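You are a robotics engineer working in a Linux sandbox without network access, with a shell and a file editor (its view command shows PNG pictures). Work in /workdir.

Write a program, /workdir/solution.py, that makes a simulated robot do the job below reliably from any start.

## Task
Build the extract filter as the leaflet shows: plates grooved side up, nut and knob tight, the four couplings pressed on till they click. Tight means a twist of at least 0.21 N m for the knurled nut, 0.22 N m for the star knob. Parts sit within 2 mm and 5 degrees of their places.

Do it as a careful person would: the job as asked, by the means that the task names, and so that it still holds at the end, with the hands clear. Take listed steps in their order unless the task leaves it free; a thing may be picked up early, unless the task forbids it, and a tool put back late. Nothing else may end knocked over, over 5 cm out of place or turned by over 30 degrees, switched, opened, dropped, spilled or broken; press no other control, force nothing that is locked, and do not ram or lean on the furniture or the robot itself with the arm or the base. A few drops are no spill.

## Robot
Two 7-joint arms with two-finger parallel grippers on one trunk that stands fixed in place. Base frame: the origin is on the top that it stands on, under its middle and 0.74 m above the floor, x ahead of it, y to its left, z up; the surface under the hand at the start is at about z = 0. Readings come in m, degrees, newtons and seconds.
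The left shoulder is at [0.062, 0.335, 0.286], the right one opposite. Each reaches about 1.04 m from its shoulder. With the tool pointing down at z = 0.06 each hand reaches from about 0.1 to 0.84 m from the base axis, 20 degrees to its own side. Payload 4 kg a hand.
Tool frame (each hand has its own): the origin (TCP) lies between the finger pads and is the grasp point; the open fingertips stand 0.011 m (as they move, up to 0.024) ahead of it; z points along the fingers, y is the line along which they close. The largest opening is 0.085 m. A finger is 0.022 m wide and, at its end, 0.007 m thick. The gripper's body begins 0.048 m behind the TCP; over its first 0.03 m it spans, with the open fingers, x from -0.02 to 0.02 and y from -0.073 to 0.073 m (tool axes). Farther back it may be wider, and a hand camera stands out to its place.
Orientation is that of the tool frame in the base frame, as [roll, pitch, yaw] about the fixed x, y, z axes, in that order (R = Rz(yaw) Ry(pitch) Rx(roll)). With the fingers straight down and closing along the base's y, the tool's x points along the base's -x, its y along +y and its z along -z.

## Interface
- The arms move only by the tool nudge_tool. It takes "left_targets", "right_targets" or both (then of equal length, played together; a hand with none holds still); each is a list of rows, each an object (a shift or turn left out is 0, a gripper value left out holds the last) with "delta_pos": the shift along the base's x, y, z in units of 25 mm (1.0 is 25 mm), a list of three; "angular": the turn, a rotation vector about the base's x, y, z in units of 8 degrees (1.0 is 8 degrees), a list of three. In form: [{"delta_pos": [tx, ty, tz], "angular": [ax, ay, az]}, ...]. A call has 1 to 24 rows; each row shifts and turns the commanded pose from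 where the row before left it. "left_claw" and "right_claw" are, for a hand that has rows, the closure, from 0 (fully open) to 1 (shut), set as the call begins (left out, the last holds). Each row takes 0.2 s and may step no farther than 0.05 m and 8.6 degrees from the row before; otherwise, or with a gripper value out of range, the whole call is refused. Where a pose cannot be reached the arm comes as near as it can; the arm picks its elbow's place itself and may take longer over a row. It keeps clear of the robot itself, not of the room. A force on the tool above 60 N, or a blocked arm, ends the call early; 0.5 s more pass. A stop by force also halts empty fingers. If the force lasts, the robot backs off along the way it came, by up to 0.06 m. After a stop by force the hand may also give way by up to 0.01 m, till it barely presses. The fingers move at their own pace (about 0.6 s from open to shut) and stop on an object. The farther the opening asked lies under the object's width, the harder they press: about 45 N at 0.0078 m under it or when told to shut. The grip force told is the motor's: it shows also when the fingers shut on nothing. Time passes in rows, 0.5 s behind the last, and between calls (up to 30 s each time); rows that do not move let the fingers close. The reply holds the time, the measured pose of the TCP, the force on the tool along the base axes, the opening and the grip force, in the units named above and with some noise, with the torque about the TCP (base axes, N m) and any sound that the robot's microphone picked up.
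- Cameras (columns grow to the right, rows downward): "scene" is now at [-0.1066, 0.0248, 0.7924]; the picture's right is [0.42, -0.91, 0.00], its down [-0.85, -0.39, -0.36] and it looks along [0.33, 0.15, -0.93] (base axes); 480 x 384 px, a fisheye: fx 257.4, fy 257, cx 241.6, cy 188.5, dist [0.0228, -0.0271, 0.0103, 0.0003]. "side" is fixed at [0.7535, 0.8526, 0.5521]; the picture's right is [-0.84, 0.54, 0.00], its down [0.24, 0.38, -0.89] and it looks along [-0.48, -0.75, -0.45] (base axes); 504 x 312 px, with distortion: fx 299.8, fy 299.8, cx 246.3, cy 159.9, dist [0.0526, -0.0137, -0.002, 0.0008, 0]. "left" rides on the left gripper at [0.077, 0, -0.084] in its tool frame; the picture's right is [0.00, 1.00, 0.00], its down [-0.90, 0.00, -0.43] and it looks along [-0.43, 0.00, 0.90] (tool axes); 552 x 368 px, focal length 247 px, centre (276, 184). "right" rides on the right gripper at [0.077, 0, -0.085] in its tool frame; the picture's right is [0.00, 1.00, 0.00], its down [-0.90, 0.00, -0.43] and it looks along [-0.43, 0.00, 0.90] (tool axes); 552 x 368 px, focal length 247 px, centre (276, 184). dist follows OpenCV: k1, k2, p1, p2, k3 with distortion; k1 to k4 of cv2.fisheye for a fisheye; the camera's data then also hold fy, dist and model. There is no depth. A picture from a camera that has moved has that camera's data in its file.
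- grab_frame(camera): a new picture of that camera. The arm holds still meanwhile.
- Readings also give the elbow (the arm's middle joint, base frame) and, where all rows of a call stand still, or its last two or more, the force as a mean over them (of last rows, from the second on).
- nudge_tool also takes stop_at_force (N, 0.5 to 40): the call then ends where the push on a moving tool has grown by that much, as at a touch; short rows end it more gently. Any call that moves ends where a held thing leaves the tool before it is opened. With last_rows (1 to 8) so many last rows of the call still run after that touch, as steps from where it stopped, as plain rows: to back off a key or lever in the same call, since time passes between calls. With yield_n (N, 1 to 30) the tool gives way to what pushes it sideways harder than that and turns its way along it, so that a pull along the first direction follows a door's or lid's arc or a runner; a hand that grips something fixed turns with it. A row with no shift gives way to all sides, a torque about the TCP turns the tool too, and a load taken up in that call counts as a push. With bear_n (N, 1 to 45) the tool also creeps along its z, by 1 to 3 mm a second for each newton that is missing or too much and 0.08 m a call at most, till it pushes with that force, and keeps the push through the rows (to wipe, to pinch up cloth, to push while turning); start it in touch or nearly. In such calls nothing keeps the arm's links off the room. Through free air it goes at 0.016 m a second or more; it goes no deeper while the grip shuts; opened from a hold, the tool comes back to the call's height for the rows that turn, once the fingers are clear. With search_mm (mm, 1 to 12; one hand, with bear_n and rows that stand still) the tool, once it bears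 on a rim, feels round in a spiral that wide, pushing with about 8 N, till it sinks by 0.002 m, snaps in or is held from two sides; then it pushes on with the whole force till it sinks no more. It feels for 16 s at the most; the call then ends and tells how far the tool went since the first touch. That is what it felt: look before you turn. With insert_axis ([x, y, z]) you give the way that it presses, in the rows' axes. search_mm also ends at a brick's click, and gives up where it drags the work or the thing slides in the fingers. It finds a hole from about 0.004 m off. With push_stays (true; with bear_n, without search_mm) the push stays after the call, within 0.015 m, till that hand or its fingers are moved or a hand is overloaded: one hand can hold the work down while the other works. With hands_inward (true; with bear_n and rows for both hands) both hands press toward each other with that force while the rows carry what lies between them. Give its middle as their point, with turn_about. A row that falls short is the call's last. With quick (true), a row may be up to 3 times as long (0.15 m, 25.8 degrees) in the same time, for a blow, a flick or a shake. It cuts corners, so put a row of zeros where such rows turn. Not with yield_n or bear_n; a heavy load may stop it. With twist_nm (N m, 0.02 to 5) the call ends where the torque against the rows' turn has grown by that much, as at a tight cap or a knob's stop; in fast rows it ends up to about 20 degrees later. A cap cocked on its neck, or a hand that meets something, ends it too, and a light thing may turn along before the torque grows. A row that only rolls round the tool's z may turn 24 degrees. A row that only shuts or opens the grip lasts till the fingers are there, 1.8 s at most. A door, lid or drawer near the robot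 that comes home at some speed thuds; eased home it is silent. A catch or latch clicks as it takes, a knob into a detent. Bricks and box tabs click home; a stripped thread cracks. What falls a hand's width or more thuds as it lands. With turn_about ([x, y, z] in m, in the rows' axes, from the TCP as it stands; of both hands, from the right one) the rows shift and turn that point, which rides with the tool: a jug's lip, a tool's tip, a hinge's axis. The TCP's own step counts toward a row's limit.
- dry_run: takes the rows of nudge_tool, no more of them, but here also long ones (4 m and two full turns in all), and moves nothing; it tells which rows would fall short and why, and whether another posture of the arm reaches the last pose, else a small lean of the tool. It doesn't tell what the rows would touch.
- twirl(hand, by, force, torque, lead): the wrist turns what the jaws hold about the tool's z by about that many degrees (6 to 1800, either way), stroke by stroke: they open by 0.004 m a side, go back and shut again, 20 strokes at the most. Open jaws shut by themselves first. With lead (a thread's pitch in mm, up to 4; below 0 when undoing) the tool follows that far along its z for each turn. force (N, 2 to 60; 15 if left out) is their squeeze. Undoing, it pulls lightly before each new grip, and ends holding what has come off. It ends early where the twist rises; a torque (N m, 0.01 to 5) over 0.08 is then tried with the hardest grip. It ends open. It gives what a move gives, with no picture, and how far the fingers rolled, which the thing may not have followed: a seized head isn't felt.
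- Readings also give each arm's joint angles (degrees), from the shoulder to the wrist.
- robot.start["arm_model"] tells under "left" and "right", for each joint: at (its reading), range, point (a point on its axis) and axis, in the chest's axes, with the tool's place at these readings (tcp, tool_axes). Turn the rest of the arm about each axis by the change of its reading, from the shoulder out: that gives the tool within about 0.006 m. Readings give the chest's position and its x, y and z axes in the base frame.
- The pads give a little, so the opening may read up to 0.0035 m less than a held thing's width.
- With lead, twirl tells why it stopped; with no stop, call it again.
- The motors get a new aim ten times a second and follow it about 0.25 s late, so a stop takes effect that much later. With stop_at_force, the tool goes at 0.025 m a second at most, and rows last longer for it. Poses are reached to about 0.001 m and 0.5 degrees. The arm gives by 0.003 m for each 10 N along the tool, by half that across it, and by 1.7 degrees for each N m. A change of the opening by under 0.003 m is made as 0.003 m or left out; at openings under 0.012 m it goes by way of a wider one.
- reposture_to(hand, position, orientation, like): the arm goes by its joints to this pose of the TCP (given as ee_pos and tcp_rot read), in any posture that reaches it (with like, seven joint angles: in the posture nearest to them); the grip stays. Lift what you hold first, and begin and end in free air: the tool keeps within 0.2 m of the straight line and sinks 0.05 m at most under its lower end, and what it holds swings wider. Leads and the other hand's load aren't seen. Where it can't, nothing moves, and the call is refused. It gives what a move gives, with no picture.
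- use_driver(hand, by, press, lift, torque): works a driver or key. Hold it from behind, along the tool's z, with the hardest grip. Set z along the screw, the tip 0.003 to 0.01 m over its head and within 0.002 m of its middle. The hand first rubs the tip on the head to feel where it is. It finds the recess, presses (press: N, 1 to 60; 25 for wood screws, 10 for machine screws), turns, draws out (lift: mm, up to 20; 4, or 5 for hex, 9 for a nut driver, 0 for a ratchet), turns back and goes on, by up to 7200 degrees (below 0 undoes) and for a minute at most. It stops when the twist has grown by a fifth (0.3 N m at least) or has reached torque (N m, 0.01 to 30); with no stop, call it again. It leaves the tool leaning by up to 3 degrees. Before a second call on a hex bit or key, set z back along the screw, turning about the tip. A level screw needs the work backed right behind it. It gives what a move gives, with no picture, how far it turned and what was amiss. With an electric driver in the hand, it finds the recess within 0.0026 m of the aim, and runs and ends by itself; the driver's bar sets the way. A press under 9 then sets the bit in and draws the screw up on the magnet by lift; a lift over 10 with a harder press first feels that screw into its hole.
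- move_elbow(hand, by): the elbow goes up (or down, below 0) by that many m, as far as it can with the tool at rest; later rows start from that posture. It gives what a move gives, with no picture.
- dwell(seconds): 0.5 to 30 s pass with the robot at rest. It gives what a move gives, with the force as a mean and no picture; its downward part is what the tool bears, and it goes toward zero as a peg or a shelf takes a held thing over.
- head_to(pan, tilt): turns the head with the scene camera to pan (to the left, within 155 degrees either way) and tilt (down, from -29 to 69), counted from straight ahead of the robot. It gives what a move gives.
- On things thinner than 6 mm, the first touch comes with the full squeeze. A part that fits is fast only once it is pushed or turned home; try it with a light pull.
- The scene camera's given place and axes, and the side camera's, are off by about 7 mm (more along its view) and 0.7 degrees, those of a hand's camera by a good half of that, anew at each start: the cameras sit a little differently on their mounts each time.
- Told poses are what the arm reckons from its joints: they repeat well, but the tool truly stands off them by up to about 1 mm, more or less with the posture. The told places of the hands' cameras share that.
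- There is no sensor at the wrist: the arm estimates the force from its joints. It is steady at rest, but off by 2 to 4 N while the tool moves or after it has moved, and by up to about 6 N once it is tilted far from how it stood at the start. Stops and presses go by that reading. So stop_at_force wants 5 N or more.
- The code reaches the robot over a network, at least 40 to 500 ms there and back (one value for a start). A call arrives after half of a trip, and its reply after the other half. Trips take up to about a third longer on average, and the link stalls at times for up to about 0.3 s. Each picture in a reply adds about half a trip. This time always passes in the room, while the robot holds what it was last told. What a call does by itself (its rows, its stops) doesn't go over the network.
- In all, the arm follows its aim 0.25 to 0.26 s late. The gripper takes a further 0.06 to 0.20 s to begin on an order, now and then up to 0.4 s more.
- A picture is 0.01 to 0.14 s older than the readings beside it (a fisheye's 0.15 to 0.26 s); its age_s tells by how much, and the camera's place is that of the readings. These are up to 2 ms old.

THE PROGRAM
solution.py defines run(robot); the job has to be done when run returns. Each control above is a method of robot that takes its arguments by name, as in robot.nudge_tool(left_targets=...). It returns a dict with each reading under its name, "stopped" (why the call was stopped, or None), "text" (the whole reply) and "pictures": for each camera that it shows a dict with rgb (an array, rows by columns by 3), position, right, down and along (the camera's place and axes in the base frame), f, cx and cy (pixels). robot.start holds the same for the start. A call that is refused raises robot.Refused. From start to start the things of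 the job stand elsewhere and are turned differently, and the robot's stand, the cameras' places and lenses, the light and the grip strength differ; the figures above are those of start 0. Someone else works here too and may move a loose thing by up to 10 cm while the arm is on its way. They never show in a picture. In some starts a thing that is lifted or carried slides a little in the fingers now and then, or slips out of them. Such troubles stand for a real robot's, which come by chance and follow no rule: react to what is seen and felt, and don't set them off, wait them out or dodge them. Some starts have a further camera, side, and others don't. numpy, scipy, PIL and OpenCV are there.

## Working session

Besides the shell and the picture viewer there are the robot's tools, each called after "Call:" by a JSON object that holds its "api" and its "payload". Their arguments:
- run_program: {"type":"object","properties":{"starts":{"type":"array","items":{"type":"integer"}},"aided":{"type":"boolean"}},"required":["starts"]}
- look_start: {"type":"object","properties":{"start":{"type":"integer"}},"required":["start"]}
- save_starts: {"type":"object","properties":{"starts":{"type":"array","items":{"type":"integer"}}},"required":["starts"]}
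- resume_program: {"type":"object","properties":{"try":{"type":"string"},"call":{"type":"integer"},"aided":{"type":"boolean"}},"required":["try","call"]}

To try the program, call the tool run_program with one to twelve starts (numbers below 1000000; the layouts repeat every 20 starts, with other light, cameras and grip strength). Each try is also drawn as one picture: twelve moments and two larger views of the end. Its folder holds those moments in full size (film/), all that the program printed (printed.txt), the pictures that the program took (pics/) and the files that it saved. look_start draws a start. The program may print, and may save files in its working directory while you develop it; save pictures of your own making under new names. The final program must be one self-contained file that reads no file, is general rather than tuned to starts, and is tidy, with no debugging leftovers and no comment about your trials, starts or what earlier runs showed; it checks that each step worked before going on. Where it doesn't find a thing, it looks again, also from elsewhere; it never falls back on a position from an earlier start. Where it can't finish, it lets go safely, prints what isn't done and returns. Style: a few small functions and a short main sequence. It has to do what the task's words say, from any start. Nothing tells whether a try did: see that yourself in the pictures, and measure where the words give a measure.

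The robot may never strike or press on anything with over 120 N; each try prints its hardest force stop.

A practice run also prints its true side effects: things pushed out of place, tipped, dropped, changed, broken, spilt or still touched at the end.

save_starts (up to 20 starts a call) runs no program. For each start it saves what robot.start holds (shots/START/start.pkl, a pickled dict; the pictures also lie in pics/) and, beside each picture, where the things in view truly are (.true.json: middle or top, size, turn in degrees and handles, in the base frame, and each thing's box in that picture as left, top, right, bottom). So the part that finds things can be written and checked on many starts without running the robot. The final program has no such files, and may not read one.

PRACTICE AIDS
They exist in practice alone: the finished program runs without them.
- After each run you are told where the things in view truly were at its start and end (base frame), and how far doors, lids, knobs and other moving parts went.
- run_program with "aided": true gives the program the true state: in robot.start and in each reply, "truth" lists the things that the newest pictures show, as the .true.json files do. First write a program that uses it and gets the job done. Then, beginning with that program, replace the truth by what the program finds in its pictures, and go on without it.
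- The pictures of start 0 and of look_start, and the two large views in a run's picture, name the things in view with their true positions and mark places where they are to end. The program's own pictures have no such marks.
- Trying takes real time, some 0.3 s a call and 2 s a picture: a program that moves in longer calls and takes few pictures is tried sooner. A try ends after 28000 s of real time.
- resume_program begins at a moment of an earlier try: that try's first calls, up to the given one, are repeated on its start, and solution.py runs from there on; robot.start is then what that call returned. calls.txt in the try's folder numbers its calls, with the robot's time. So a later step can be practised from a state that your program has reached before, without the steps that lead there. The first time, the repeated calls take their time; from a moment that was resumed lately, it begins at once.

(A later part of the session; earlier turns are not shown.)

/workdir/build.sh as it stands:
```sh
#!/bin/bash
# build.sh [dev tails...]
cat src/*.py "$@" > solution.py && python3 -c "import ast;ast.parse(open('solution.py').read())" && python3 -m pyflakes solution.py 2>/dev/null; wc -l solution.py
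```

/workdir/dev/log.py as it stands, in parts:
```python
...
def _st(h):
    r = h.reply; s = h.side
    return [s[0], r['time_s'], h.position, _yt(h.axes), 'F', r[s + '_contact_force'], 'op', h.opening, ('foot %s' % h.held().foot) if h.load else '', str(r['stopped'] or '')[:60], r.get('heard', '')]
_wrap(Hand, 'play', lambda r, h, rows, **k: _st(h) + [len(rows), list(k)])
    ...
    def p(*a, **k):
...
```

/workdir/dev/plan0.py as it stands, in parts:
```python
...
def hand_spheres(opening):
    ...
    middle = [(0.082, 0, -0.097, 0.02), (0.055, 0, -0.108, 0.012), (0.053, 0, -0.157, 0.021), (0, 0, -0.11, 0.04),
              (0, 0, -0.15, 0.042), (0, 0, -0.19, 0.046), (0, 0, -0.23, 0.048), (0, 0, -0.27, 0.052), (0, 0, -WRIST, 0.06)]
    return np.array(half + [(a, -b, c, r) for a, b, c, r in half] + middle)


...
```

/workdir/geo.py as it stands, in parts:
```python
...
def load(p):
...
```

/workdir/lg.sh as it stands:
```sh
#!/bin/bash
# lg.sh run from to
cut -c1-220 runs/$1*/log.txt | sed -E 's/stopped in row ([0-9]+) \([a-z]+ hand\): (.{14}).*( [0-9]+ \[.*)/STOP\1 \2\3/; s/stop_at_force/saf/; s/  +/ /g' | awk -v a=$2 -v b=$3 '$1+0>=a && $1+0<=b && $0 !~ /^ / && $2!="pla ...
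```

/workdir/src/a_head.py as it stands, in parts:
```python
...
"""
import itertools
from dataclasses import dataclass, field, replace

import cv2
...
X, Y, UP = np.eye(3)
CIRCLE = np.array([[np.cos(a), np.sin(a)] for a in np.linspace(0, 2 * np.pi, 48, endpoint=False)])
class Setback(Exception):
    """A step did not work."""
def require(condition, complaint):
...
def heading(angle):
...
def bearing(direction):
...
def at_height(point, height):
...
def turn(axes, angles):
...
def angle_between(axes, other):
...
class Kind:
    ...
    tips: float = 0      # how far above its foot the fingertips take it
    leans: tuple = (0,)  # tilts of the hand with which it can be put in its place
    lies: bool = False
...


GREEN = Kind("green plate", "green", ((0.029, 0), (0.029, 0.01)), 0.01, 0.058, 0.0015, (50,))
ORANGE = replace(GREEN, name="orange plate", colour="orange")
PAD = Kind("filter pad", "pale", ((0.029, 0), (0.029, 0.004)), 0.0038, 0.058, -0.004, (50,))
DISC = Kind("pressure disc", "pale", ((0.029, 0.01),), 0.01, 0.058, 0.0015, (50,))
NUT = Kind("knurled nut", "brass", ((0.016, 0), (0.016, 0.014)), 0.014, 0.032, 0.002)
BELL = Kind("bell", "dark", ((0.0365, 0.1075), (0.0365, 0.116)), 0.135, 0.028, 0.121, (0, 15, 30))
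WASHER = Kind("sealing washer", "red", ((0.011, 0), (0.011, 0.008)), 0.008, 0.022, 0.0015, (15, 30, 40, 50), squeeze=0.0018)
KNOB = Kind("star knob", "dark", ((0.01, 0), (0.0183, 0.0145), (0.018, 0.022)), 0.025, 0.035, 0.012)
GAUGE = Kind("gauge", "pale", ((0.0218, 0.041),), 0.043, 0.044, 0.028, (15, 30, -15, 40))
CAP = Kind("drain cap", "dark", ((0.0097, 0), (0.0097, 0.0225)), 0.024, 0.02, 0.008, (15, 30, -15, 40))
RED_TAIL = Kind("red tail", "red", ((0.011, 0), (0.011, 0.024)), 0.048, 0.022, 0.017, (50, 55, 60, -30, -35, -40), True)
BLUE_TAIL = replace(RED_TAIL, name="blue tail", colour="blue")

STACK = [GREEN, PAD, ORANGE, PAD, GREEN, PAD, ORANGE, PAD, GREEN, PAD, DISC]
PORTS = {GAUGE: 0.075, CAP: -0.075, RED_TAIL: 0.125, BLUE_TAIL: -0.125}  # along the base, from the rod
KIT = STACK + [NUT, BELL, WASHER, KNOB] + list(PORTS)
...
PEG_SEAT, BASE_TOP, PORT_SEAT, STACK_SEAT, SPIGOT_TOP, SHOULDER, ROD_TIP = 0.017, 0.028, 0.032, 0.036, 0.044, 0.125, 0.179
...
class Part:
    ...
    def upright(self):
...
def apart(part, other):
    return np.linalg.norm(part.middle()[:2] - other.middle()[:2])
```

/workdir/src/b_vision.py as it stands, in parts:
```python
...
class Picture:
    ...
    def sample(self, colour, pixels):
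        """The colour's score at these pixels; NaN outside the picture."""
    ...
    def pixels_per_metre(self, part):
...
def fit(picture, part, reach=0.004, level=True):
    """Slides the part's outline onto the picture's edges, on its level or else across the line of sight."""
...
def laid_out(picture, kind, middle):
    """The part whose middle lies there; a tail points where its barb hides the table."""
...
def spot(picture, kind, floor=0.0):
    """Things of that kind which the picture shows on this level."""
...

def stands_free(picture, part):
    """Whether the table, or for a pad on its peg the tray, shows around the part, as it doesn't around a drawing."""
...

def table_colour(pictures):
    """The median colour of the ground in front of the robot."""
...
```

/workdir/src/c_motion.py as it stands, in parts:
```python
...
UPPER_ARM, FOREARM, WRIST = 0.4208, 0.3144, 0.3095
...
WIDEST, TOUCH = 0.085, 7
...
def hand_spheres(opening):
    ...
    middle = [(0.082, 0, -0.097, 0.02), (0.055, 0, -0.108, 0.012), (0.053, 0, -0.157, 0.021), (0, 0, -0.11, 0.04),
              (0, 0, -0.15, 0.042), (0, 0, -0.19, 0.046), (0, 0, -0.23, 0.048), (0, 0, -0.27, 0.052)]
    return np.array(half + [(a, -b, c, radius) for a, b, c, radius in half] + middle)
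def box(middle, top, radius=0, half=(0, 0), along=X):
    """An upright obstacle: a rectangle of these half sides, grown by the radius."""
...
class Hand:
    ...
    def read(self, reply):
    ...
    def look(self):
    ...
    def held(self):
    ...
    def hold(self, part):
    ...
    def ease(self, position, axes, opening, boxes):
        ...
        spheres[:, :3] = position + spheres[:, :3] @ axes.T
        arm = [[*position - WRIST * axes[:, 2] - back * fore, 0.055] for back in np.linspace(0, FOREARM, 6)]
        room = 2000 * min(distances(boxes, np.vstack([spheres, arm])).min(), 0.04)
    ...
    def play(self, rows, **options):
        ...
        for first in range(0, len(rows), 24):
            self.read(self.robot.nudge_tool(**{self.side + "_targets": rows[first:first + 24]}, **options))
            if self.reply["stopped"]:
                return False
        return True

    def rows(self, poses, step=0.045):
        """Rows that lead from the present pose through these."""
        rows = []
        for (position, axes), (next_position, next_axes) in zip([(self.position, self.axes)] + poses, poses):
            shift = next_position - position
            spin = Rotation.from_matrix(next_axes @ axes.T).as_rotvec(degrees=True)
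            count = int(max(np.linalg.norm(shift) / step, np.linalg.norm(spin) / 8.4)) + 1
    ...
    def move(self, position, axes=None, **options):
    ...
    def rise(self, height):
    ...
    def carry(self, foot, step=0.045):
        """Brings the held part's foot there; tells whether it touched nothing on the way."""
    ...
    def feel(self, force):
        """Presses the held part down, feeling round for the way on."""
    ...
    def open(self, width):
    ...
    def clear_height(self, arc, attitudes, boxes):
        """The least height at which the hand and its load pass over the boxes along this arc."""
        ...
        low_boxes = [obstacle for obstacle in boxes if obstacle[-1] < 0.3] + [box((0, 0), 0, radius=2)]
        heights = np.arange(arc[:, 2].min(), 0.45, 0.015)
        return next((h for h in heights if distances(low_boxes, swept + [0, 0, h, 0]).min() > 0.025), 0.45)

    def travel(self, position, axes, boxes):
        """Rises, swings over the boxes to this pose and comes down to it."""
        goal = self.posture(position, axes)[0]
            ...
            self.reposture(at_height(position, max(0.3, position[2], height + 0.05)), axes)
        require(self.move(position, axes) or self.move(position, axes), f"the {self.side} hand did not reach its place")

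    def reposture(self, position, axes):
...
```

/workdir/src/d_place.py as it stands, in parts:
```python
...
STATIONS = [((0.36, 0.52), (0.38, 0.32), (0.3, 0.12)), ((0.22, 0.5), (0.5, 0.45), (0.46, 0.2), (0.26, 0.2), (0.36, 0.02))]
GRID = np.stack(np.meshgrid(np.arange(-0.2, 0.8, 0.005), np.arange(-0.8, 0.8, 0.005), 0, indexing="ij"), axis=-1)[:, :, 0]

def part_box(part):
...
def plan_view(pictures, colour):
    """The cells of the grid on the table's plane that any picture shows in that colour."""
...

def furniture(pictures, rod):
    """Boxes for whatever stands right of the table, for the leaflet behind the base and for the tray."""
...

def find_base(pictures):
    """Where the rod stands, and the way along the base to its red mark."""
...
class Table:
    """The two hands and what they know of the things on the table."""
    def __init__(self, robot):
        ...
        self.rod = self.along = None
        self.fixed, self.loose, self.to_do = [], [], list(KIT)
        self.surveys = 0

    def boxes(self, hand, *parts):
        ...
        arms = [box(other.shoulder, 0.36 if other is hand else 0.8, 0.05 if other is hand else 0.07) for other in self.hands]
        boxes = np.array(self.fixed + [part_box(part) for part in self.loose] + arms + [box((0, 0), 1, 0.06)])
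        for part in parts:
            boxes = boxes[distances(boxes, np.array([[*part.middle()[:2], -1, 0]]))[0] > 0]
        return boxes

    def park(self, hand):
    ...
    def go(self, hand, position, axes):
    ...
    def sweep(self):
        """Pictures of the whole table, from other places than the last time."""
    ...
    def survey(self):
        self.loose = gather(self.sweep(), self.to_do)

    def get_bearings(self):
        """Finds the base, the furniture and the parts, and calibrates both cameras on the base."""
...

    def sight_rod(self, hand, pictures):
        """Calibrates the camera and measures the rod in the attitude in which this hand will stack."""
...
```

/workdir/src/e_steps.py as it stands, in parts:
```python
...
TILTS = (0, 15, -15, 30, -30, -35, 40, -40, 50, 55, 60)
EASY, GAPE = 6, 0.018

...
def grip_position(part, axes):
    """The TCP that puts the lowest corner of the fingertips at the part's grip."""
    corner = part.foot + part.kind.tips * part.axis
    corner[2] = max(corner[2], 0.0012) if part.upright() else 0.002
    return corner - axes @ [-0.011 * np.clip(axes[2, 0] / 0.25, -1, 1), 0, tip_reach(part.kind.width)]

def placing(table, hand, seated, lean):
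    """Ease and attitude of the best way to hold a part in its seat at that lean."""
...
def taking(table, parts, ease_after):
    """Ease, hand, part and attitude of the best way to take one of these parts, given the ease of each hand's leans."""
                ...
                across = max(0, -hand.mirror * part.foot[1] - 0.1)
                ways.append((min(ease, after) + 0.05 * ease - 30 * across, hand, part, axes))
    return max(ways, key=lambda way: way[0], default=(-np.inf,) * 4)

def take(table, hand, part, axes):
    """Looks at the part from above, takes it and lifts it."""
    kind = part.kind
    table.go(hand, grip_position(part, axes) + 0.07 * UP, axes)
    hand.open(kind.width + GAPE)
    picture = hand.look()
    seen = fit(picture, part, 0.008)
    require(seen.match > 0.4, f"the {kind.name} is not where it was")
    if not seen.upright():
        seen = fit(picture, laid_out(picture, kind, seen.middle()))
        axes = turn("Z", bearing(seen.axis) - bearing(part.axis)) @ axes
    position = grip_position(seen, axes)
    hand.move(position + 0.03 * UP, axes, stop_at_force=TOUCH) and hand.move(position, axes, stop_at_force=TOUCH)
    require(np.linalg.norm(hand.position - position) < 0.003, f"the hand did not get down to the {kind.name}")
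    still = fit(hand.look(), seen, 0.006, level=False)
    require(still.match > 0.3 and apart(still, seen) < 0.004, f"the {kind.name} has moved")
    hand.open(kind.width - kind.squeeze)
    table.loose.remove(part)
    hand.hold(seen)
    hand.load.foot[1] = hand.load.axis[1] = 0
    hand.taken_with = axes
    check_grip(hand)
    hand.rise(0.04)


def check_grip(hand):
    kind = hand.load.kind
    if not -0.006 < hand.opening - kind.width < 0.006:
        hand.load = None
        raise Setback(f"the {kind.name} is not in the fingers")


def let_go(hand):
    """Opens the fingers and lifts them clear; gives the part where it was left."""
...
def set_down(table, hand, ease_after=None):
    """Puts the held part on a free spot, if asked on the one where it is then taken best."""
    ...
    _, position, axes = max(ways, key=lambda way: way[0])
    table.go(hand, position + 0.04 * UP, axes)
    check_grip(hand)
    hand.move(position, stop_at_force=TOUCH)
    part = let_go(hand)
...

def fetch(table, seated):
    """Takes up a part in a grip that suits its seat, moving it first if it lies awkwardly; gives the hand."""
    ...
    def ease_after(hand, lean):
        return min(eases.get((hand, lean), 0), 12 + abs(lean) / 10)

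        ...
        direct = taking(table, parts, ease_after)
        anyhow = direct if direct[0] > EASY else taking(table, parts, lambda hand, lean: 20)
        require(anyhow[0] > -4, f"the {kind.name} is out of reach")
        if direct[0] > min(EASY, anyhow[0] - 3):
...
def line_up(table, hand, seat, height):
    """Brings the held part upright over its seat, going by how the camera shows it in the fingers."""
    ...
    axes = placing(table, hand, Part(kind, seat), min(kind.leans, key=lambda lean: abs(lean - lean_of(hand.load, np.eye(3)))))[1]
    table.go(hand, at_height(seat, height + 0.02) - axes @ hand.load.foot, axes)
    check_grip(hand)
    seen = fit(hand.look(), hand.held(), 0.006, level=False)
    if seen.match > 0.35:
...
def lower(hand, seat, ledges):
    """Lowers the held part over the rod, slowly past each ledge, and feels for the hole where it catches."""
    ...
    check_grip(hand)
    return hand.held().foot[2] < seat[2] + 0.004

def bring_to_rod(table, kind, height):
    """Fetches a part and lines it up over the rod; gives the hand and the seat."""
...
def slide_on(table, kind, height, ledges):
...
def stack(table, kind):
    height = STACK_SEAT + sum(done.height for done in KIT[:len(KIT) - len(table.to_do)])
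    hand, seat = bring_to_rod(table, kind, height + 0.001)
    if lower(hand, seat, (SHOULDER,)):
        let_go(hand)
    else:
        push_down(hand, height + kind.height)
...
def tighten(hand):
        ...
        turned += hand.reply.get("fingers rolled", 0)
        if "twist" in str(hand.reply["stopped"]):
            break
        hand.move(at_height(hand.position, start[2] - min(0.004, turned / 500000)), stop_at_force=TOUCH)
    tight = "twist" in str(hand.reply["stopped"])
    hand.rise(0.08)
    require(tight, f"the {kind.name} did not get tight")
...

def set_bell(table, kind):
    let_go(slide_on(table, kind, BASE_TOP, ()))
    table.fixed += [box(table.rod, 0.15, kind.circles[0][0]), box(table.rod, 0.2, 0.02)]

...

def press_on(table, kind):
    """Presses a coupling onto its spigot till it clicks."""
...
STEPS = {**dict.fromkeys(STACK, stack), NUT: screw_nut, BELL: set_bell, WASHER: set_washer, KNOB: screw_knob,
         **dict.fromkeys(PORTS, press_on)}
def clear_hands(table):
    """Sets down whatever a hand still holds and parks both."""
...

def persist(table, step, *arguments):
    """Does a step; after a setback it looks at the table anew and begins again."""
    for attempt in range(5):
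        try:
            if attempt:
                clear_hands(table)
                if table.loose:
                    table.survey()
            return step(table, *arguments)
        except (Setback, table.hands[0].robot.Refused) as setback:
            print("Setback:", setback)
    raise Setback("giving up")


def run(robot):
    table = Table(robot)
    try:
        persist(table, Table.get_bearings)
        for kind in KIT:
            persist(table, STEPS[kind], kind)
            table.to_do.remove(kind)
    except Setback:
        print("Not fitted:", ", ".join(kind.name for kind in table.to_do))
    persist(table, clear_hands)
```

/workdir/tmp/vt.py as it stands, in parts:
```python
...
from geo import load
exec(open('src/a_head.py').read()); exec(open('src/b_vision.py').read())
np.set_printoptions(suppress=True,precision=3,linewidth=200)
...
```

View /workdir/tmp/m.png

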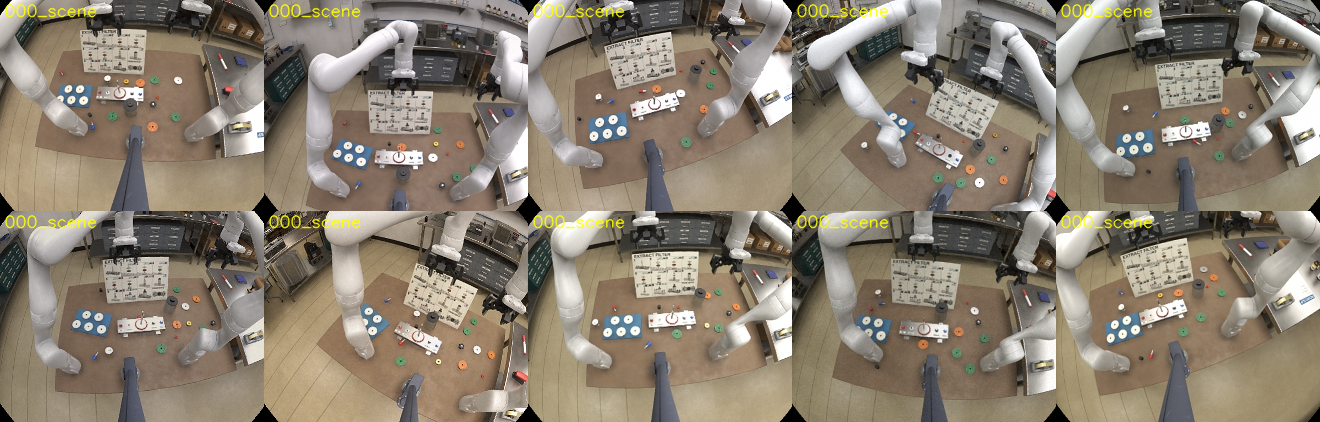

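```bash
cd /workdir; cp -r src src_021; cat sub.py; cat > tmp/e1.py <<'E'
import sys; sys.path.insert(0,'.')
from sub import sub, between
sub('src/a_head.py',
('''0.01, 0.058, 0.0015, (50,))
ORANGE''','''0.01, 0.058, 0.0015, (50, 60))
ORANGE'''),
('''0.0038, 0.058, -0.004, (50,))
''','''0.0038, 0.058, -0.004, (50, 60))
STRAY_PAD = replace(PAD, name="stray filter pad", tips=0.0005, leans=(0,))  # off its peg, flat on the table
'''),
('''Kind("pressure disc", "pale", ((0.029, 0.01),), 0.01, 0.058, 0.0015, (50,))''','''Kind("pressure disc", "grey", ((0.029, 0.01),), 0.01, 0.058, 0.0015, (50, 60))'''),
('0.121, (0, 15, 30))','0.121, (15, 0, 30))'),
('0.0015, (15, 30, 40, 50), squeeze','0.0015, (30, 15, 40, 50), squeeze'),
('0.025, 0.035, 0.012)','0.025, 0.037, 0.004)'),
('0.028, (15, 30, -15, 40))','0.028, (15, 30, -15, 40))'),
('((0.0097, 0), (0.0097, 0.0225)), 0.024, 0.02, 0.008','((0.0107, 0), (0.0107, 0.0225)), 0.024, 0.022, 0.008'),
('(50, 55, 60, -30, -35, -40), True)','(50, 55, 60, -30, -35, -40), True)'),
('''
STACK = [''','''FINGERTIPS = Kind("shut fingertips", "dark", ((0, 0),))

STACK = ['''),
('''    leans: tuple = (0,)  # tilts of the hand with which it can be put in its place''','''    leans: tuple = (0,)  # tilts of the hand with which it can be put in its place, the best first'''),
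('''other.middle()[:2])



''','''other.middle()[:2])

'''))
sub('src/b_vision.py',
('''                "dark":''','''                "grey": np.minimum(plain, 0.4 * (light + 0.35)),
                "dark":'''))
between('src/b_vision.py','def stands_free','def table_colour','''def ground_share(picture, pixels, colour):
    ground = picture.sample(colour, pixels)
    return (ground > -0.02).sum() / max(1, np.isfinite(ground).sum())


def stands_free(picture, part):
    """Whether the table, or for a pad on its peg the tray, shows around the part, as it doesn't around a drawing."""
    around = picture.outline(part) + (2 + 0.006 * picture.pixels_per_metre(part)) * CIRCLE
    return ground_share(picture, around, "tray" if part.kind is PAD else "table") > 0.4


def is_there(picture, part):
    """Whether the picture shows the part's outline, or at least something that hides the ground within it."""
    outline = picture.outline(part)
    within = outline + 0.35 * (outline.mean(axis=0) - outline)
    seen = fit(picture, part, 0.006, level=False)
    return (seen.match > 0.3 and apart(seen, part) < 0.004
            or ground_share(picture, within, "tray" if part.kind is PAD else "table") < 0.2)


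def gather(pictures, wanted, known=()):
    """The wanted parts: first those that are where they were known to be, then those that the pictures agree about."""
    kinds = set(wanted) | ({STRAY_PAD} if PAD in wanted else set())
    sightings = [part for picture in pictures for kind in kinds
                 for part in spot(picture, kind, PEG_SEAT * (kind is PAD)) if stands_free(picture, part)]

    def near(part, others):
        return [other for other in others if other.kind is part.kind and apart(other, part) < 0.012]

    def support(part):
        return (bool(near(part, known)), part.kind is not STRAY_PAD,
                sum(other.match**3 for other in near(part, sightings)) + part.match)

    parts, missing = [], list(wanted)
    for part in sorted(sightings, key=support, reverse=True):
        kind = PAD if part.kind is STRAY_PAD else part.kind
        if kind in missing and all(apart(part, other) > 0.02 for other in parts):
            parts.append(part)
            missing.remove(kind)
    return parts


''')
sub('src/c_motion.py',
('''(0, 0, -0.23, 0.048), (0, 0, -0.27, 0.052)]''','''(0, 0, -0.23, 0.048), (0, 0, -0.27, 0.052),
              (0, 0, -WRIST, 0.055)]'''),
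('''np.linspace(0, FOREARM, 6)]''','''np.linspace(0, FOREARM, 6)[1:]]'''),
('''**options))
            if self.reply["stopped"]:
                return False
        return True
''','''**options))
            self.check_grip()
            if self.reply["stopped"]:
                return False
        return True

    def check_grip(self):
        if self.load and (abs(self.opening - self.load.kind.width) > 0.006 or "left the tool" in str(self.reply["stopped"])):
            name, self.load = self.load.kind.name, None
            raise Setback(f"the {name} is not in the fingers")
'''),
('''        heights = np.arange(arc[:, 2].min(), 0.45, 0.015)
''','''        heights = np.arange(arc[:, 2].min(), 0.45, 0.01)
'''),
('''        """Rises, swings over the boxes to this pose and comes down to it."""''','''        """Rises, swings over the boxes to this pose and comes down to it, feeling its way where the room is tight."""'''),
('''        require(self.move(position, axes) or self.move(position, axes), f"the {self.side} hand did not reach its place")
''','''        free = self.clear_height(position[None], [axes], boxes)
        arrived = self.position[2] < free + 0.005 or self.move(at_height(position, free), axes)
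        if free > position[2] or not arrived:
            arrived = self.move(position, axes, stop_at_force=2 * TOUCH)
        require(arrived, f"the {self.side} hand did not reach its place")
'''))
between('src/d_place.py','def furniture','def find_base','''def bench_boxes(bare, rod):
    """The higher bench that overhangs the table's right edge, with the things on it."""
    xs, ys = GRID[:, 0, 0], GRID[0, :, 1]
    shares = bare[(xs > 0.15) & (xs < rod[0] + 0.38)].mean(axis=0)
    edge = ys[(np.gradient(shares) > 0.1) & (ys < rod[1] - 0.5)].max(initial=ys[0]) + 0.036
    return [box((0.3, edge - 0.5), 0.17, half=(1, 0.5)), box((0.3, edge - 0.53), 0.27, half=(1, 0.5))]


def leaflet_boxes(bare, rod):
    """Steps that cover the leaflet, which leans back from where it hides the table behind the base."""
    def rim(margin):
        return ([(-margin, side, 0) for side in np.linspace(-0.2, 0.2, 21)]
                + [(depth, side * (0.21 + margin), 0) for depth in (0.01, 0.02, 0.03, 0.04) for side in (-1, 1)])

    places = GRID[(abs(GRID[..., 0] - rod[0] - 0.2) < 0.1) & (abs(GRID[..., 1] - rod[1]) < 0.15)]
    ways = []
    for angle in range(-16, 17, 2):
        cells = np.rint((places[:, None] + np.array(rim(0.008) + rim(-0.008)) @ turn("Z", angle).T - GRID[0, 0]) / CELL)
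        around, within = np.split(bare[cells[..., 0].astype(int), cells[..., 1].astype(int)], 2, axis=1)
        contrast = around.mean(axis=1) - within.mean(axis=1)
        ways.append((contrast.max(), places[contrast > contrast.max() - 0.01].mean(axis=0), heading(angle)))
    contrast, foot, back = max(ways, key=lambda way: way[0])
    require(contrast > 0.4, "the leaflet is not to be seen")
    return [box(foot + back * (depth + 0.16) / 2, 1.75 * depth + 0.025, half=((0.16 - depth) / 2 + 0.003, 0.216), along=back)
            for depth in np.linspace(0, 0.14, 11)]


def tray_boxes(blue):
    blue = cv2.morphologyEx(blue.astype(np.uint8), cv2.MORPH_OPEN, np.ones((3, 3)))
    boxes = []
    for contour in cv2.findContours(blue, cv2.RETR_EXTERNAL, cv2.CHAIN_APPROX_SIMPLE)[0]:
        if cv2.contourArea(contour) > 400:
            middle, sides, angle = cv2.minAreaRect(GRID[contour[:, 0, 1], contour[:, 0, 0], :2].astype(np.float32))
            boxes.append(box(middle, 0.006, half=np.array(sides) / 2, along=heading(angle)))
    return boxes


''')
sub('src/d_place.py',
('GRID = np.stack(np.meshgrid(np.arange(-0.2, 0.8, 0.005), np.arange(-0.8, 0.8, 0.005)','CELL = 0.005\nGRID = np.stack(np.meshgrid(np.arange(-0.2, 0.9, CELL), np.arange(-0.8, 0.8, CELL)'),
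('''        self.fixed, self.loose, self.to_do = [], [], list(KIT)
''','''        self.furniture, self.fixed = [], []  # boxes for what is only in the way, and for what parts stand on
        self.loose, self.to_do = [], list(KIT)
        self.failed = []                     # hands and attitudes that have been tried on the present part
'''),
('''np.array(self.fixed + [part_box(part) for part in self.loose] + arms + [box((0, 0), 1, 0.06)])''','''np.array(self.fixed + [part_box(part) for part in self.loose] + arms + [box((0, 0), 1, 0.06)])'''),
('''[0] > 0]
        return boxes
''','''[0] > 0]
        return np.vstack([boxes, *self.furniture])
'''),
('gather(self.sweep(), self.to_do)','gather(self.sweep(), self.to_do, self.loose)'))
between('src/d_place.py','    def get_bearings','    def sight_rod','''    def take_stock(self, pictures):
        """Maps the furniture, the base, the tray with its pegs and the loose parts."""
        bare = plan_view(pictures, "table")
        self.furniture = bench_boxes(bare, self.rod) + leaflet_boxes(bare, self.rod)
        self.loose = gather(pictures, self.to_do)
        self.fixed = [box(self.rod, ROD_TIP, 0.005), box(self.rod, BASE_TOP, half=(0.142, 0.043), along=self.along),
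                      box(self.rod, 0.012, half=(0.105, 0.06), along=self.along), *tray_boxes(plan_view(pictures, "tray"))]
        self.fixed += [box(part.foot, 0.026, 0.005) for part in self.loose if part.kind is PAD]

    def get_bearings(self):
        """Finds the base, calibrates both cameras on it and maps the table."""
        pictures = self.sweep()
        self.rod, self.along = find_base(pictures)
        self.take_stock(pictures)
        self.along = heading(bearing(sum(self.sight_rod(hand, pictures) for hand in self.hands[::-1])))
        self.take_stock(pictures)

''')
E
python3 tmp/e1.py && echo ok
```

```text
def sub(f,*pairs):
    s=open(f).read()
    for a,b in pairs:
        assert s.count(a)==1,(f,a,s.count(a)); s=s.replace(a,b)
    open(f,'w').write(s)
def between(f,a,b,new):
    s=open(f).read(); i=s.index(a); j=s.index(b,i+1) if b else len(s); open(f,'w').write(s[:i]+new+s[j:])Traceback (most recent call last):
  File "/workdir/tmp/e1.py", line 3, in <module>
    sub('src/a_head.py',
    ~~~^^^^^^^^^^^^^^^^^
    ('''0.01, 0.058, 0.0015, (50,))
    ^^^^^^^^^^^^^^^^^^^^^^^^^^^^^^^
    ...<23 lines>...
    
    
    '''))
    ^^^^^
  File "/workdir/sub.py", line 4, in sub
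    assert s.count(a)==1,(f,a,s.count(a)); s=s.replace(a,b)
           ^^^^^^^^^^^^^
AssertionError: ('src/a_head.py', 'other.middle()[:2])\n\n\n\n', 0)
```

```bash
cd /workdir; python3 - <<'E'
s=open('tmp/e1.py').read()
i=s.index(""",
('''other.middle()[:2])"""); j=s.index("sub('src/b_vision.py'")
open('tmp/e1.py','w').write(s[:i]+")\n"+s[j:])
E
python3 tmp/e1.py && echo ok; grep -n 'orange plate' runs/021_start4/log.txt | cut -c1-110 | sed -n 1,30p; ./lg.sh 021_start4 210 216 | cut -c1-150
```

```text
ok
32:   orange plate [ 0.2981 -0.0858  0.    ] 0 1.00 
35:   orange plate [0.3934 0.0649 0.    ] 0 1.00 
97:   orange plate [ 0.2944 -0.0862 -0.    ] 0 1.00 
100:   orange plate [0.3905 0.0645 0.    ] 0 1.00 
170:110 taking 9.3 left orange plate [ 0.2944 -0.0862 -0.    ] yaw -110 tilt 49
179:120 fit take orange plate [ 0.2946 -0.0858 -0.    ] shift mm [0.2 0.4 0. ] match 1.00
182:123 fit take orange plate [ 0.2946 -0.0859 -0.    ] shift mm [-0.  -0.1 -0. ] match 1.00
192:131 fit line_up orange plate [0.2913 0.1097 0.2   ] shift mm [0.8 0.4 0.1] match 0.81
294:216 taking 5.9 right orange plate [0.3905 0.0645 0.    ] yaw -50 tilt 49
295:216 taking 21.1 right orange plate [0.3905 0.0645 0.    ] yaw -160 tilt 0
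304:226 fit take orange plate [0.3905 0.065  0.    ] shift mm [0.  0.6 0. ] match 1.00
307:228 !!! Setback: the hand did not get down to the orange plate
349:   orange plate [0.4066 0.0159 0.    ] 0 1.00 
364:267 taking 12.5 right orange plate [0.4066 0.0159 0.    ] yaw -59 tilt 49
369:271 fit take orange plate [0.4068 0.0159 0.    ] shift mm [0.2 0.  0. ] match 1.00
372:274 fit take orange plate [0.4068 0.0161 0.    ] shift mm [0.  0.1 0. ] match 1.00
380:280 fit line_up orange plate [0.2913 0.1122 0.1996] shift mm [-0.2  1.4  0.1] match 0.90
210 play l 362.2 [0.2879 0.1018 0.1475] yaw -110 tilt 50 F [-0.7, 0.5, 0.2] op 0.0561 foot [0.2909 0.1092 0.1301] 2 ['saf']
211 play l 363.2 [0.2881 0.1017 0.1438] yaw -110 tilt 50 F [-1.2, 0.5, 0.9] op 0.0561 foot [0.2911 0.1091 0.1264] 2 ['saf']
212 play l 364.9 [0.2879 0.1026 0.1388] yaw -110 tilt 50 F [-2.0, 2.7, 1.7] op 0.0561 foot [0.2909 0.1101 0.1215] 6 ['saf']
213 play l 366.2 [0.2879 0.1028 0.1315] yaw -110 tilt 50 F [-2.0, 1.6, 0.0] op 0.0561 foot [0.2909 0.1103 0.1142] STOP1 the force on t 1 ['saf']
214 play l 377.8 [0.2873 0.1029 0.0935] yaw -109 tilt 50 F [0.5, 1.0, 1.6] op 0.0561 foot [0.2904 0.1104 0.0762] STOP2 it sank and be 2 ['bear_n', 'se
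215 play l 379.0 [0.2872 0.1029 0.0934] yaw -109 tilt 50 F [-0.2, 1.1, 0.5] op 0.0699 1 ['left_claw']
216 play l 380.1 [0.2871 0.1031 0.1541] yaw -109 tilt 50 F [0.2, 0.3, 0.4] op 0.0699 2 []
216 taking 5.9 right orange plate [0.3905 0.0645 0. ] yaw -50 tilt 49
216 taking 21.1 right orange plate [0.3905 0.0645 0. ] yaw -160 tilt 0
```

```bash
cd /workdir; cat > tmp/e2.py <<'E'
import sys; sys.path.insert(0,'.')
from sub import sub, between
f='src/e_steps.py'
sub(f,
('EASY, GAPE = 6, 0.018','EASY, GAPE = 3, 0.018'),
('''    corner[2] = max(corner[2], 0.0012) if part.upright() else 0.002
''','''    corner[2] = corner[2] if part.upright() else 0.002
'''),
('''                ways.append((min(ease, after) + 0.05 * ease - 30 * across, hand, part, axes))''',
'''                failures = sum(other is hand and angle_between(axes, tried) < 25 for other, tried in table.failed)
                ways.append((min(ease, after) + 0.05 * ease - 20 * across - 2 * failures**2, hand, part, axes))'''),
('''    ways = []
    for hand, part in itertools.product(table.hands, parts):
        boxes = table.boxes(hand, part)
        yaws = range(-180, 180, 10) if part.upright() else bearing(part.axis) + np.array([0, 180])
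        for axes in itertools.starmap(facing, itertools.product(yaws, TILTS)):''','''    ways = []
    for hand, part in itertools.product(table.hands, parts):
        boxes = table.boxes(hand, part)
        yaws = range(-180, 180, 10) if part.upright() else bearing(part.axis) + np.array([0, 180])
        for axes in itertools.starmap(facing, itertools.product(yaws, [0] if part.kind is STRAY_PAD else TILTS)):'''))
between(f,'def take(','def let_go','''def take(table, hand, part, axes):
    """Looks at the part from above, takes it and lifts it."""
    kind = part.kind
    table.failed.append((hand, axes))
    hand.open(kind.width + GAPE)
    table.go(hand, grip_position(part, axes) + 0.07 * UP, axes)
    picture = hand.look()
    seen = fit(picture, part, 0.008)
    if seen.match < 0.45:
        seen = part
        require(is_there(picture, part), f"the {kind.name} is not where it was")
    elif not seen.upright():
        seen = fit(picture, laid_out(picture, kind, seen.middle()))
        axes = turn("Z", bearing(seen.axis) - bearing(part.axis)) @ axes
    position = grip_position(seen, axes)
    if hand.move(position + 0.03 * UP, axes, stop_at_force=TOUCH):
        hand.move(position, axes, stop_at_force=TOUCH)
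    require(np.linalg.norm(hand.position - position) < 0.003, f"the hand did not get down to the {kind.name}")
    require(is_there(hand.look(), seen), f"the {kind.name} has moved")
    hand.open(kind.width - kind.squeeze)
    table.loose.remove(part)
    hand.hold(seen)
    hand.load.foot[1] = hand.load.axis[1] = 0
    hand.taken_with = axes
    hand.check_grip()
    hand.rise(0.04)
    table.failed.pop()


''')
sub(f,
('''    table.go(hand, position + 0.04 * UP, axes)
    check_grip(hand)
''','''    table.go(hand, position + 0.04 * UP, axes)
'''),
('''        return min(eases.get((hand, lean), 0), 12 + abs(lean) / 10)''','''        return min(eases.get((hand, lean), 0), 12 if lean == kind.leans[0] or kind.lies else 7)'''),
('''        anyhow = direct if direct[0] > EASY else taking(table, parts, lambda hand, lean: 20)
''','''        anyhow = direct if direct[0] > EASY or kind.height < 0.005 else taking(table, parts, lambda hand, lean: 20)
'''),
('''        require(anyhow[0] > -4, f"the {kind.name} is out of reach")''','''        require(anyhow[0] > -12, f"the {kind.name} is out of reach")'''),
('''- axes @ hand.load.foot, axes)
    check_grip(hand)
''','''- axes @ hand.load.foot, axes)
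'''),
('''    check_grip(hand)
    return hand.held().foot[2] < seat[2] + 0.004''','''    return hand.held().foot[2] < seat[2] + 0.004'''),
('''    hand, seat = bring_to_rod(table, kind, height + 0.001)
    if lower(hand, seat, (SHOULDER,)):
        let_go(hand)
''','''    if kind is PAD and all(part.kind is not PAD for part in table.loose):
        let_go(slide_on(table, STRAY_PAD, SHOULDER - 0.009, (SHOULDER,)))  # any deeper, the rod would meet the palm
        return
    hand, seat = bring_to_rod(table, kind, height + 0.001)
    if lower(hand, seat, (SHOULDER,)):
        let_go(hand)
'''),
('''    tight = "twist" in str(hand.reply["stopped"])
''','''    tight = "twist" in str(hand.reply["stopped"]) and turned > 360
'''),
('''        if "twist" in str(hand.reply["stopped"]):
            break''','''        if hand.reply["stopped"]:
            break'''))
between(f,'def press_on','STEPS =','''def press_top(table, hand, seated):
    """Presses on a coupling's top with the shut fingertips."""
    top = Part(FINGERTIPS, seated.foot + seated.kind.height * UP)
    _, axes = max((placing(table, hand, top, lean) for lean in (0, 15, -15, 30)), key=lambda way: min(way[0], 8))
    position = grip_position(top, axes)
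    hand.open(0)
    table.go(hand, position + 0.03 * UP, axes)
    hand.move(position + 0.014 * UP, axes, stop_at_force=TOUCH)
    for _ in range(3):
        if "snap" not in hand.sounds:
            hand.move(position - 0.014 * UP, axes, step=0.002, stop_at_force=40)
            hand.move(position + 0.014 * UP, axes)
    hand.rise(0.04)


def press_on(table, kind):
    """Presses a coupling onto its spigot till it clicks; a tail, which is held off its axis, is pressed from above."""
    hand = fetch(table, Part(kind, at_height(table.rod + PORTS[kind] * table.along, PORT_SEAT)))
    seated = Part(kind, at_height(hand.rod + PORTS[kind] * table.along, PORT_SEAT))
    line_up(table, hand, seated.foot, SPIGOT_TOP)
    hand.sounds = ""
    hand.carry(at_height(seated.foot, SPIGOT_TOP + 0.003))
    hand.carry(seated.foot + 0.004 * UP, 0.002)
    for force in (10, 10) if kind.lies else (30, 45):
        if "snap" not in hand.sounds and (hand.held().foot[2] > SPIGOT_TOP - 0.002 or not kind.lies):
            hand.feel(force)
    require(hand.held().foot[2] < SPIGOT_TOP - 0.002, f"the {kind.name} did not go onto its spigot")
    let_go(hand)
    table.fixed.append(part_box(seated))
    if "snap" not in hand.sounds:
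        press_top(table, hand, seated)
    require("snap" in hand.sounds, f"the {kind.name} did not click")


''')
between(f,'def persist',None,'''def persist(table, step, *arguments):
    """Does a step; after a setback it looks at the table anew and begins again. Tells whether it was done."""
    table.failed = []
    for attempt in range(6):
        try:
            if attempt:
                clear_hands(table)
                if table.along is not None and step is not clear_hands:
                    table.survey()
            step(table, *arguments)
            return True
        except (Setback, table.hands[0].robot.Refused) as setback:
            print("Setback:", setback)
    return False


def run(robot):
    table = Table(robot)
    if persist(table, Table.get_bearings):
        while table.to_do and persist(table, STEPS[table.to_do[0]], table.to_do[0]):
            table.to_do.pop(0)
    persist(table, clear_hands)
    if table.to_do:
        print("Not fitted:", ", ".join(kind.name for kind in table.to_do))
''')
E
python3 tmp/e2.py; sed -i "s/^_wrap(_G, 'furniture'.*/_wrap(Table, 'take_stock', lambda r, t, p: ['rod', t.rod, 'edge %.3f' % (t.furniture[0][1] + .5), 'leaflet', np.array(t.furniture[2])[:4]])/; s/'op', h.opening,/'op', h.opening, r[s + '_finger_force'],/" dev/log.py; ./build.sh dev/log.py
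cat > tmp/pl.py <<'E'
exec(open('tmp/rp.py').read())
import time
def yt(ax): return '%d/%d' % (round(bearing(ax[:, 1]) - 90), round(np.degrees(np.arctan2(ax[2, 0], -ax[2, 2]))))
def table_of(st,run='021'):
    class R: start=pickle.load(open('shots/%d/start.pkl'%(st%20),'rb'))
    t=Table(R); PP,log=open_run('%s_start%d'%(run,st)); P=[PP[k] for k in sorted(PP)[:6]]
    t.rod,t.along=find_base(P); t.take_stock(P)
    for h in t.hands: h.rod_axes=placing(t,h,Part(GREEN,at_height(t.rod,STACK_SEAT)),50)[1]
    return t,P
if __name__=='__main__':
  for st in map(int,sys.argv[2:]):
    t,P=table_of(st,sys.argv[1]); t0=time.time()
    F=np.array(t.furniture); print(st,'rod',t.rod[:2],round(bearing(t.along),1),'edge-rod %.3f'%(F[0,1]+.5-t.rod[1]),'leaflet',F[2,:2]-.08*F[2,2:4],round(bearing(F[2,2:4])),len(t.loose),'disc %.2f cap %.2f'%tuple([p.match for p in t.loose if p.kind is k][0] for k in (DISC,CAP)))
    z=.036; out=[]
    for k in KIT:
        seat=at_height(t.rod+PORTS.get(k,0)*t.along,{NUT:.122,BELL:.028,WASHER:.163,KNOB:.177}.get(k,.032 if k in PORTS else z)); z+=k.height
        pl={(h,l):placing(t,h,Part(k,seat),l) for h in t.hands for l in k.leans}
        parts=[p for p in t.loose if p.kind is k]
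        d=taking(t,parts,lambda h,l:min(pl.get((h,l),(0,))[0],12 if l==k.leans[0] or k.lies else 7))
        s=k.name.split()[-1][:4]+':'
        if np.isfinite(d[0]): s+='%s%d(%s)'%(d[1].side[0],d[0],yt(d[3]))
        if d[0]<EASY:
            d=taking(t,parts,lambda h,l:30); s+='**%s%d(%s)@%s'%(d[1].side[0],d[0],yt(d[3]),d[2].foot[:2].round(2))
        if '**' in s or d[0]<7: out.append(s)
        t.loose.remove(d[2])
        if k is BELL: t.fixed += [box(t.rod, 0.15, .037), box(t.rod, 0.2, 0.02)]
        if k in PORTS:
            t.fixed.append(part_box(Part(k,seat))); top=Part(FINGERTIPS,seat+k.height*UP)
            e,ax=max((placing(t, d[1], top, lean) for lean in (0, 15, -15, 30)), key=lambda way: min(way[0], 8))
            if k.lies: out.append('top %d %s'%(e,yt(ax)))
    print('   ',' '.join(out),round(time.time()-t0))
E
(python3 tmp/pl.py 021 0 1 2 3 4 > tmp/o1.txt 2>&1 &  python3 tmp/pl.py 021 5 6 7 8 9 > tmp/o2.txt 2>&1; wait); cat tmp/o1.txt tmp/o2.txt
```

```text
1028 solution.py
0 rod [0.2894 0.1109] 89.8 edge-rod -0.565 leaflet [0.487 0.12 ] 0 19 disc 1.00 cap 1.00
    pad:r6(-60/50) pad:r5(-60/50) cap:r6(-20/30) tail:l2(45/-30)**l31(-135/-30)@[0.43 0.45] top 14 -90/0 tail:l6(-41/-30) top 31 90/0 2
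1 rod [0.2906 0.0105] 89.8 edge-rod -0.565 leaflet [ 0.47  -0.025] 2 19 disc 1.00 cap 1.00
    top 20 -90/0 top 40 90/0 2
2 rod [0.2907 0.0101] 89.9 edge-rod -0.564 leaflet [ 0.485  -0.0575] 0 19 disc 1.00 cap 1.00
    plat:r4(-70/50) plat:l0(-30/50)**l31(-200/-15)@[ 0.2  -0.03] pad:r6(-60/50) tail:l-38(40/-30)**l31(-140/-15)@[0.57 0.23] top 20 -90/0 tail:l-70(-29/-40)**r29(-209/-35)@[0.13 0.22] top 22 90/0 2
3 rod [0.2412 0.1606] 90.0 edge-rod -0.565 leaflet [0.4395 0.1318] 0 19 disc 1.00 cap 1.00
    pad:l6(-60/50) plat:l6(-40/60) pad:l5(-200/50) plat:l2(60/50)**l27(40/30)@[ 0.19 -0.32] pad:r6(-60/50) disc:l5(40/50) gaug:l6(-240/30) tail:l-121(-54/55)**l31(-54/-40)@[0.   0.47] top 9 -60/15 top 25 90/0 2
4 rod [0.2911 0.109 ] 90.1 edge-rod -0.563 leaflet [0.485  0.1083] 0 19 disc 1.00 cap 1.00
    plat:l4(-150/50) plat:l-3(-190/60)**r22(-20/15)@[0.2  0.09] pad:l6(-210/50) wash:r6(60/40) tail:l-56(-3/-30)**r20(-3/40)@[0.14 0.24] top 34 -90/0 tail:l-68(22/-30)**r26(-158/0)@[0.44 0.15] top 28 -240/0 2
5 rod [0.29   0.0099] 90.0 edge-rod -0.564 leaflet [0.49   0.0175] -2 19 disc 1.00 cap 1.00
    plat:l0(-30/50)**r23(-140/-15)@[0.19 0.01] disc:l5(60/50) top 20 -90/0 top 40 90/0 2
6 rod [0.2906 0.0097] 89.9 edge-rod -0.564 leaflet [0.4881 0.0073] 0 19 disc 1.00 cap 1.00
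    plat:l6(40/50) plat:r1(-70/50)**r31(-80/-40)@[ 0.2  -0.21] knob:r1(-160/0)**r32(-130/-40)@[ 0.33 -0.38] tail:l6(-84/-40) top 20 -90/0 tail:r0(-58/-30)**l32(-238/-30)@[0.39 0.19] top 40 90/0 2
7 rod [0.2892 0.0098] 90.0 edge-rod -0.564 leaflet [ 0.49  -0.015] 0 19 disc 1.00 cap 1.00
    plat:l4(70/50) wash:l0(20/40)**l0(20/40)@[0.36 0.  ] knob:r-23(-220/0)**l30(-220/-40)@[ 0.02 -0.1 ] tail:l6(-110/-30) top 20 -90/0 top 40 90/0 2
8 rod [0.2891 0.0104] 90.1 edge-rod -0.569 leaflet [0.49  0.045] 2 19 disc 1.00 cap 1.00
    plat:l-12(-100/50)**r19(-10/15)@[ 0.2  -0.01] pad:r6(-50/50) knob:r-14(-240/0)**r32(-190/-40)@[ 0.24 -0.41] cap:r5(-20/40) tail:l-189(27/-30)**r31(-153/-15)@[0.18 0.08] top 40 -90/0 top 40 90/0 2
9 rod [0.2907 0.1102] 90.0 edge-rod -0.564 leaflet [0.4893 0.19  ] 0 19 disc 1.00 cap 1.00
    pad:r6(-70/50) pad:r5(-60/50) knob:r-53(-150/0)**r30(-110/-40)@[ 0.09 -0.22] tail:l6(-92/-35) top 14 -90/0 tail:r0(-29/-30)**r9(-209/15)@[0.39 0.22] top 28 -240/0 2
```

```bash
cd /workdir; cat > tmp/e3.py <<'E'
import sys; sys.path.insert(0,'.')
from sub import sub, between
f='src/e_steps.py'
sub(f,
('''def fetch(table, seated):''','''def taking_anyhow(table, parts):
    """The best way to take one of these parts only to move it: as nearly from above as there is room for."""
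    level = 90 * parts[0].kind.lies
    return taking(table, parts, lambda hand, lean: 20 - abs(abs(lean) - level) / 5)


def make_room(table):
    """Moves aside the parts that the growing filter would hem in."""
    later = copy(table)
    later.fixed, later.loose = table.fixed + bell_boxes(table), []
    for part in list(table.loose):
        if np.linalg.norm(part.foot - table.rod) < 0.15 and taking_anyhow(later, [part])[0] < EASY + 2:
            ease, hand, _, axes = taking_anyhow(table, [part])
            if ease > EASY:
                take(table, hand, part, axes)
                set_down(table, hand, lambda _, lean: 20 * (lean in part.kind.leans))


def fetch(table, seated):'''),
('''taking(table, parts, lambda hand, lean: 20)
''','''taking_anyhow(table, parts)
'''),
('''def set_bell(table, kind):''','''def bell_boxes(table):
    return [box(table.rod, 0.15, BELL.circles[0][0]), box(table.rod, 0.2, 0.02)]


def set_bell(table, kind):'''),
('''    table.fixed += [box(table.rod, 0.15, kind.circles[0][0]), box(table.rod, 0.2, 0.02)]''','''    table.fixed += bell_boxes(table)'''),
('''Table.get_bearings):
''','''Table.get_bearings):
        persist(table, make_room)
'''))
sub('src/a_head.py',('import itertools\n','import itertools\nfrom copy import copy\n'))
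E
python3 tmp/e3.py; cat > tmp/t2.py <<'E'
exec(open('tmp/pl.py').read().split("if __name__")[0])
K={k.name:k for k in KIT}
for st in range(10):
    P,log=open_run('021_start%d'%st); out=[]
    for m in re.finditer(r'^(\d+) fit (take|line_up) (pressure disc|drain cap|star knob) \[(.*?)\] shift mm \[(.*?)\] match (\S+)',log,re.M):
        foot=np.array(m[4].split(),float); p=Part(K[m[3]],foot); pic=P[int(m[1])]
        r=fit(pic,p,0.006,level=m[2]=='take' and abs(foot[2])<1e-5)
        out.append('%s %s %s>%.2f d%.1f %s'%(m[3][-4:],m[2][0],m[6],r.match,1000*np.linalg.norm(r.foot-foot),'' if is_there(pic,p) else 'GONE'))
    t,_=table_of(st); later=copy(t); later.fixed,later.loose=t.fixed+bell_boxes(t),[]
    print(st,'|'.join(out)); print('    hemmed',[(p.kind.name,round(taking_anyhow(later,[p])[0]),round(taking_anyhow(t,[p])[0])) for p in t.loose if np.linalg.norm(p.foot-t.rod)<.15])
P,log=open_run('021_start2'); print(is_there(P[122],Part(ORANGE,np.array([.2525,-.1722,0]))))
E
python3 tmp/t2.py
```

```text
0 disc t 1.00>1.00 d0.2 |disc t 1.00>1.00 d0.2 |disc l 0.67>0.65 d0.2 |knob t 0.81>0.83 d0.1 |knob t 0.75>0.73 d0.2 |knob l 0.42>0.44 d0.2 | cap t 1.00>1.00 d0.1 | cap t 0.81>0.96 d0.2 | cap l 0.00>0.56 d0.2 
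    hemmed [('knurled nut', 19, 19)]
1 
    hemmed [('orange plate', 21, 21), ('star knob', 22, 22), ('knurled nut', 19, 19)]
2 
    hemmed [('gauge', 22, 22), ('orange plate', 13, 19), ('bell', 22, 22)]
3 disc t 0.00>0.96 d1.3 |disc t 0.33>1.00 d0.7 |disc t 0.31>0.96 d0.7 |disc t 0.00>0.96 d1.1 |disc t 0.25>0.96 d0.8 
    hemmed [('orange plate', 18, 19), ('knurled nut', 21, 21), ('green plate', 15, 16)]
4 disc t 1.00>1.00 d0.2 |disc t 1.00>1.00 d0.1 |disc l 0.50>0.58 d0.2 
    hemmed [('green plate', 4, 21), ('orange plate', 21, 21)]
5 
    hemmed [('green plate', 10, 18), ('knurled nut', 22, 21)]
6 disc t 1.00>0.98 d0.2 |disc t 1.00>0.85 d0.2 |disc l 0.75>0.71 d0.3 |knob t 0.75>0.75 d0.1 |knob t 0.42>0.50 d1.8 |knob t 0.46>0.46 d0.0 |knob t 0.44>0.48 d0.3 |knob l 0.23>0.25 d0.2 |knob t 0.44>0.42 d0.1 |knob t 0.58>0.58 d0.0 |knob l 0.25>0.25 d0.5 |knob t 0.44>0.50 d0.1 |knob t 0.60>0.60 d0.0 |knob l 0.50>0.48 d0.1 |knob t 0.56>0.52 d0.1 |knob t 0.42>0.44 d0.6 
    hemmed [('orange plate', 21, 21)]
7 
    hemmed [('drain cap', 21, 21), ('blue tail', 22, 22), ('sealing washer', 0, 1), ('green plate', 19, 19), ('red tail', 21, 21)]
8 disc t 1.00>1.00 d0.3 |disc t 1.00>1.00 d0.2 |disc l 0.71>0.56 d0.1 |knob t 0.81>0.81 d0.1 |knob t 0.29>0.42 d1.5 |knob t 0.71>0.69 d0.1 |knob t 0.31>0.25 d1.3 |knob t 0.83>0.85 d0.2 |knob t 0.69>0.71 d0.2 |knob l 0.48>0.44 d0.1 | cap t 1.00>1.00 d0.1 | cap t 0.75>0.96 d0.2 | cap l 0.00>0.21 d1.2 
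    hemmed [('red tail', 19, 19), ('blue tail', 18, 18), ('green plate', 9, 18), ('bell', 22, 22)]
9 disc t 1.00>0.98 d0.4 |disc t 1.00>0.75 d0.6 |disc l 0.60>0.58 d0.4 |knob t 0.60>0.60 d0.1 |knob t 0.48>0.00 d0.7 |knob t 0.85>0.85 d0.2 |knob t 0.60>0.60 d0.3 |knob l 0.35>0.40 d1.0 | cap t 1.00>1.00 d0.1 | cap t 0.00>0.29 d0.2 | cap t 1.00>1.00 d0.0 | cap t 0.00>0.62 d0.1 | cap t 1.00>1.00 d0.1 | cap t 0.21>0.42 d0.1 | cap t 1.00>1.00 d0.1 | cap t 0.00>0.31 d0.0 | cap t 1.00>1.00 d0.0 | cap t 0.00>0.31 d0.2 
    hemmed [('blue tail', 10, 10)]
True
```

```bash
cd /workdir; grep 'orange plate' runs/021_start2/log.txt | cut -c1-100 | sed -n 3,12p; cat > tmp/t3.py <<'E'
exec(open('tmp/rp.py').read())
P,log=open_run('021_start2'); p=P[122]; q=Part(ORANGE,np.array([.2525,-.1722,0]))
a=np.hstack([draw(p,[q]),classes(p)]); P,log=open_run('021_start9'); p=P[473]
cv2.imwrite('tmp/m.png',np.vstack([a,np.hstack([draw(p,[]),classes(p)])]))
E
python3 tmp/t3.py
```

```text
   orange plate [ 0.1953 -0.0279  0.    ] 0 1.00 
   orange plate [ 0.2516 -0.1714  0.    ] 0 1.00 
114 taking 4.8 right orange plate [ 0.2516 -0.1714  0.    ] yaw -69 tilt 49
114 taking 21.9 right orange plate [ 0.2516 -0.1714  0.    ] yaw -119 tilt -29
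119 fit take orange plate [ 0.2525 -0.1722  0.    ] shift mm [ 0.8 -0.8  0. ] match 0.77
122 fit take orange plate [ 0.2525 -0.1722  0.    ] shift mm [0. 0. 0.] match 0.00
122 !!! Setback: the orange plate has moved
   orange plate [ 0.1954 -0.028   0.    ] 0 1.00 
   orange plate [ 0.1918 -0.1758  0.    ] 0 1.00 
160 taking 9.2 left orange plate [ 0.1918 -0.1758  0.    ] yaw 10 tilt 49
```

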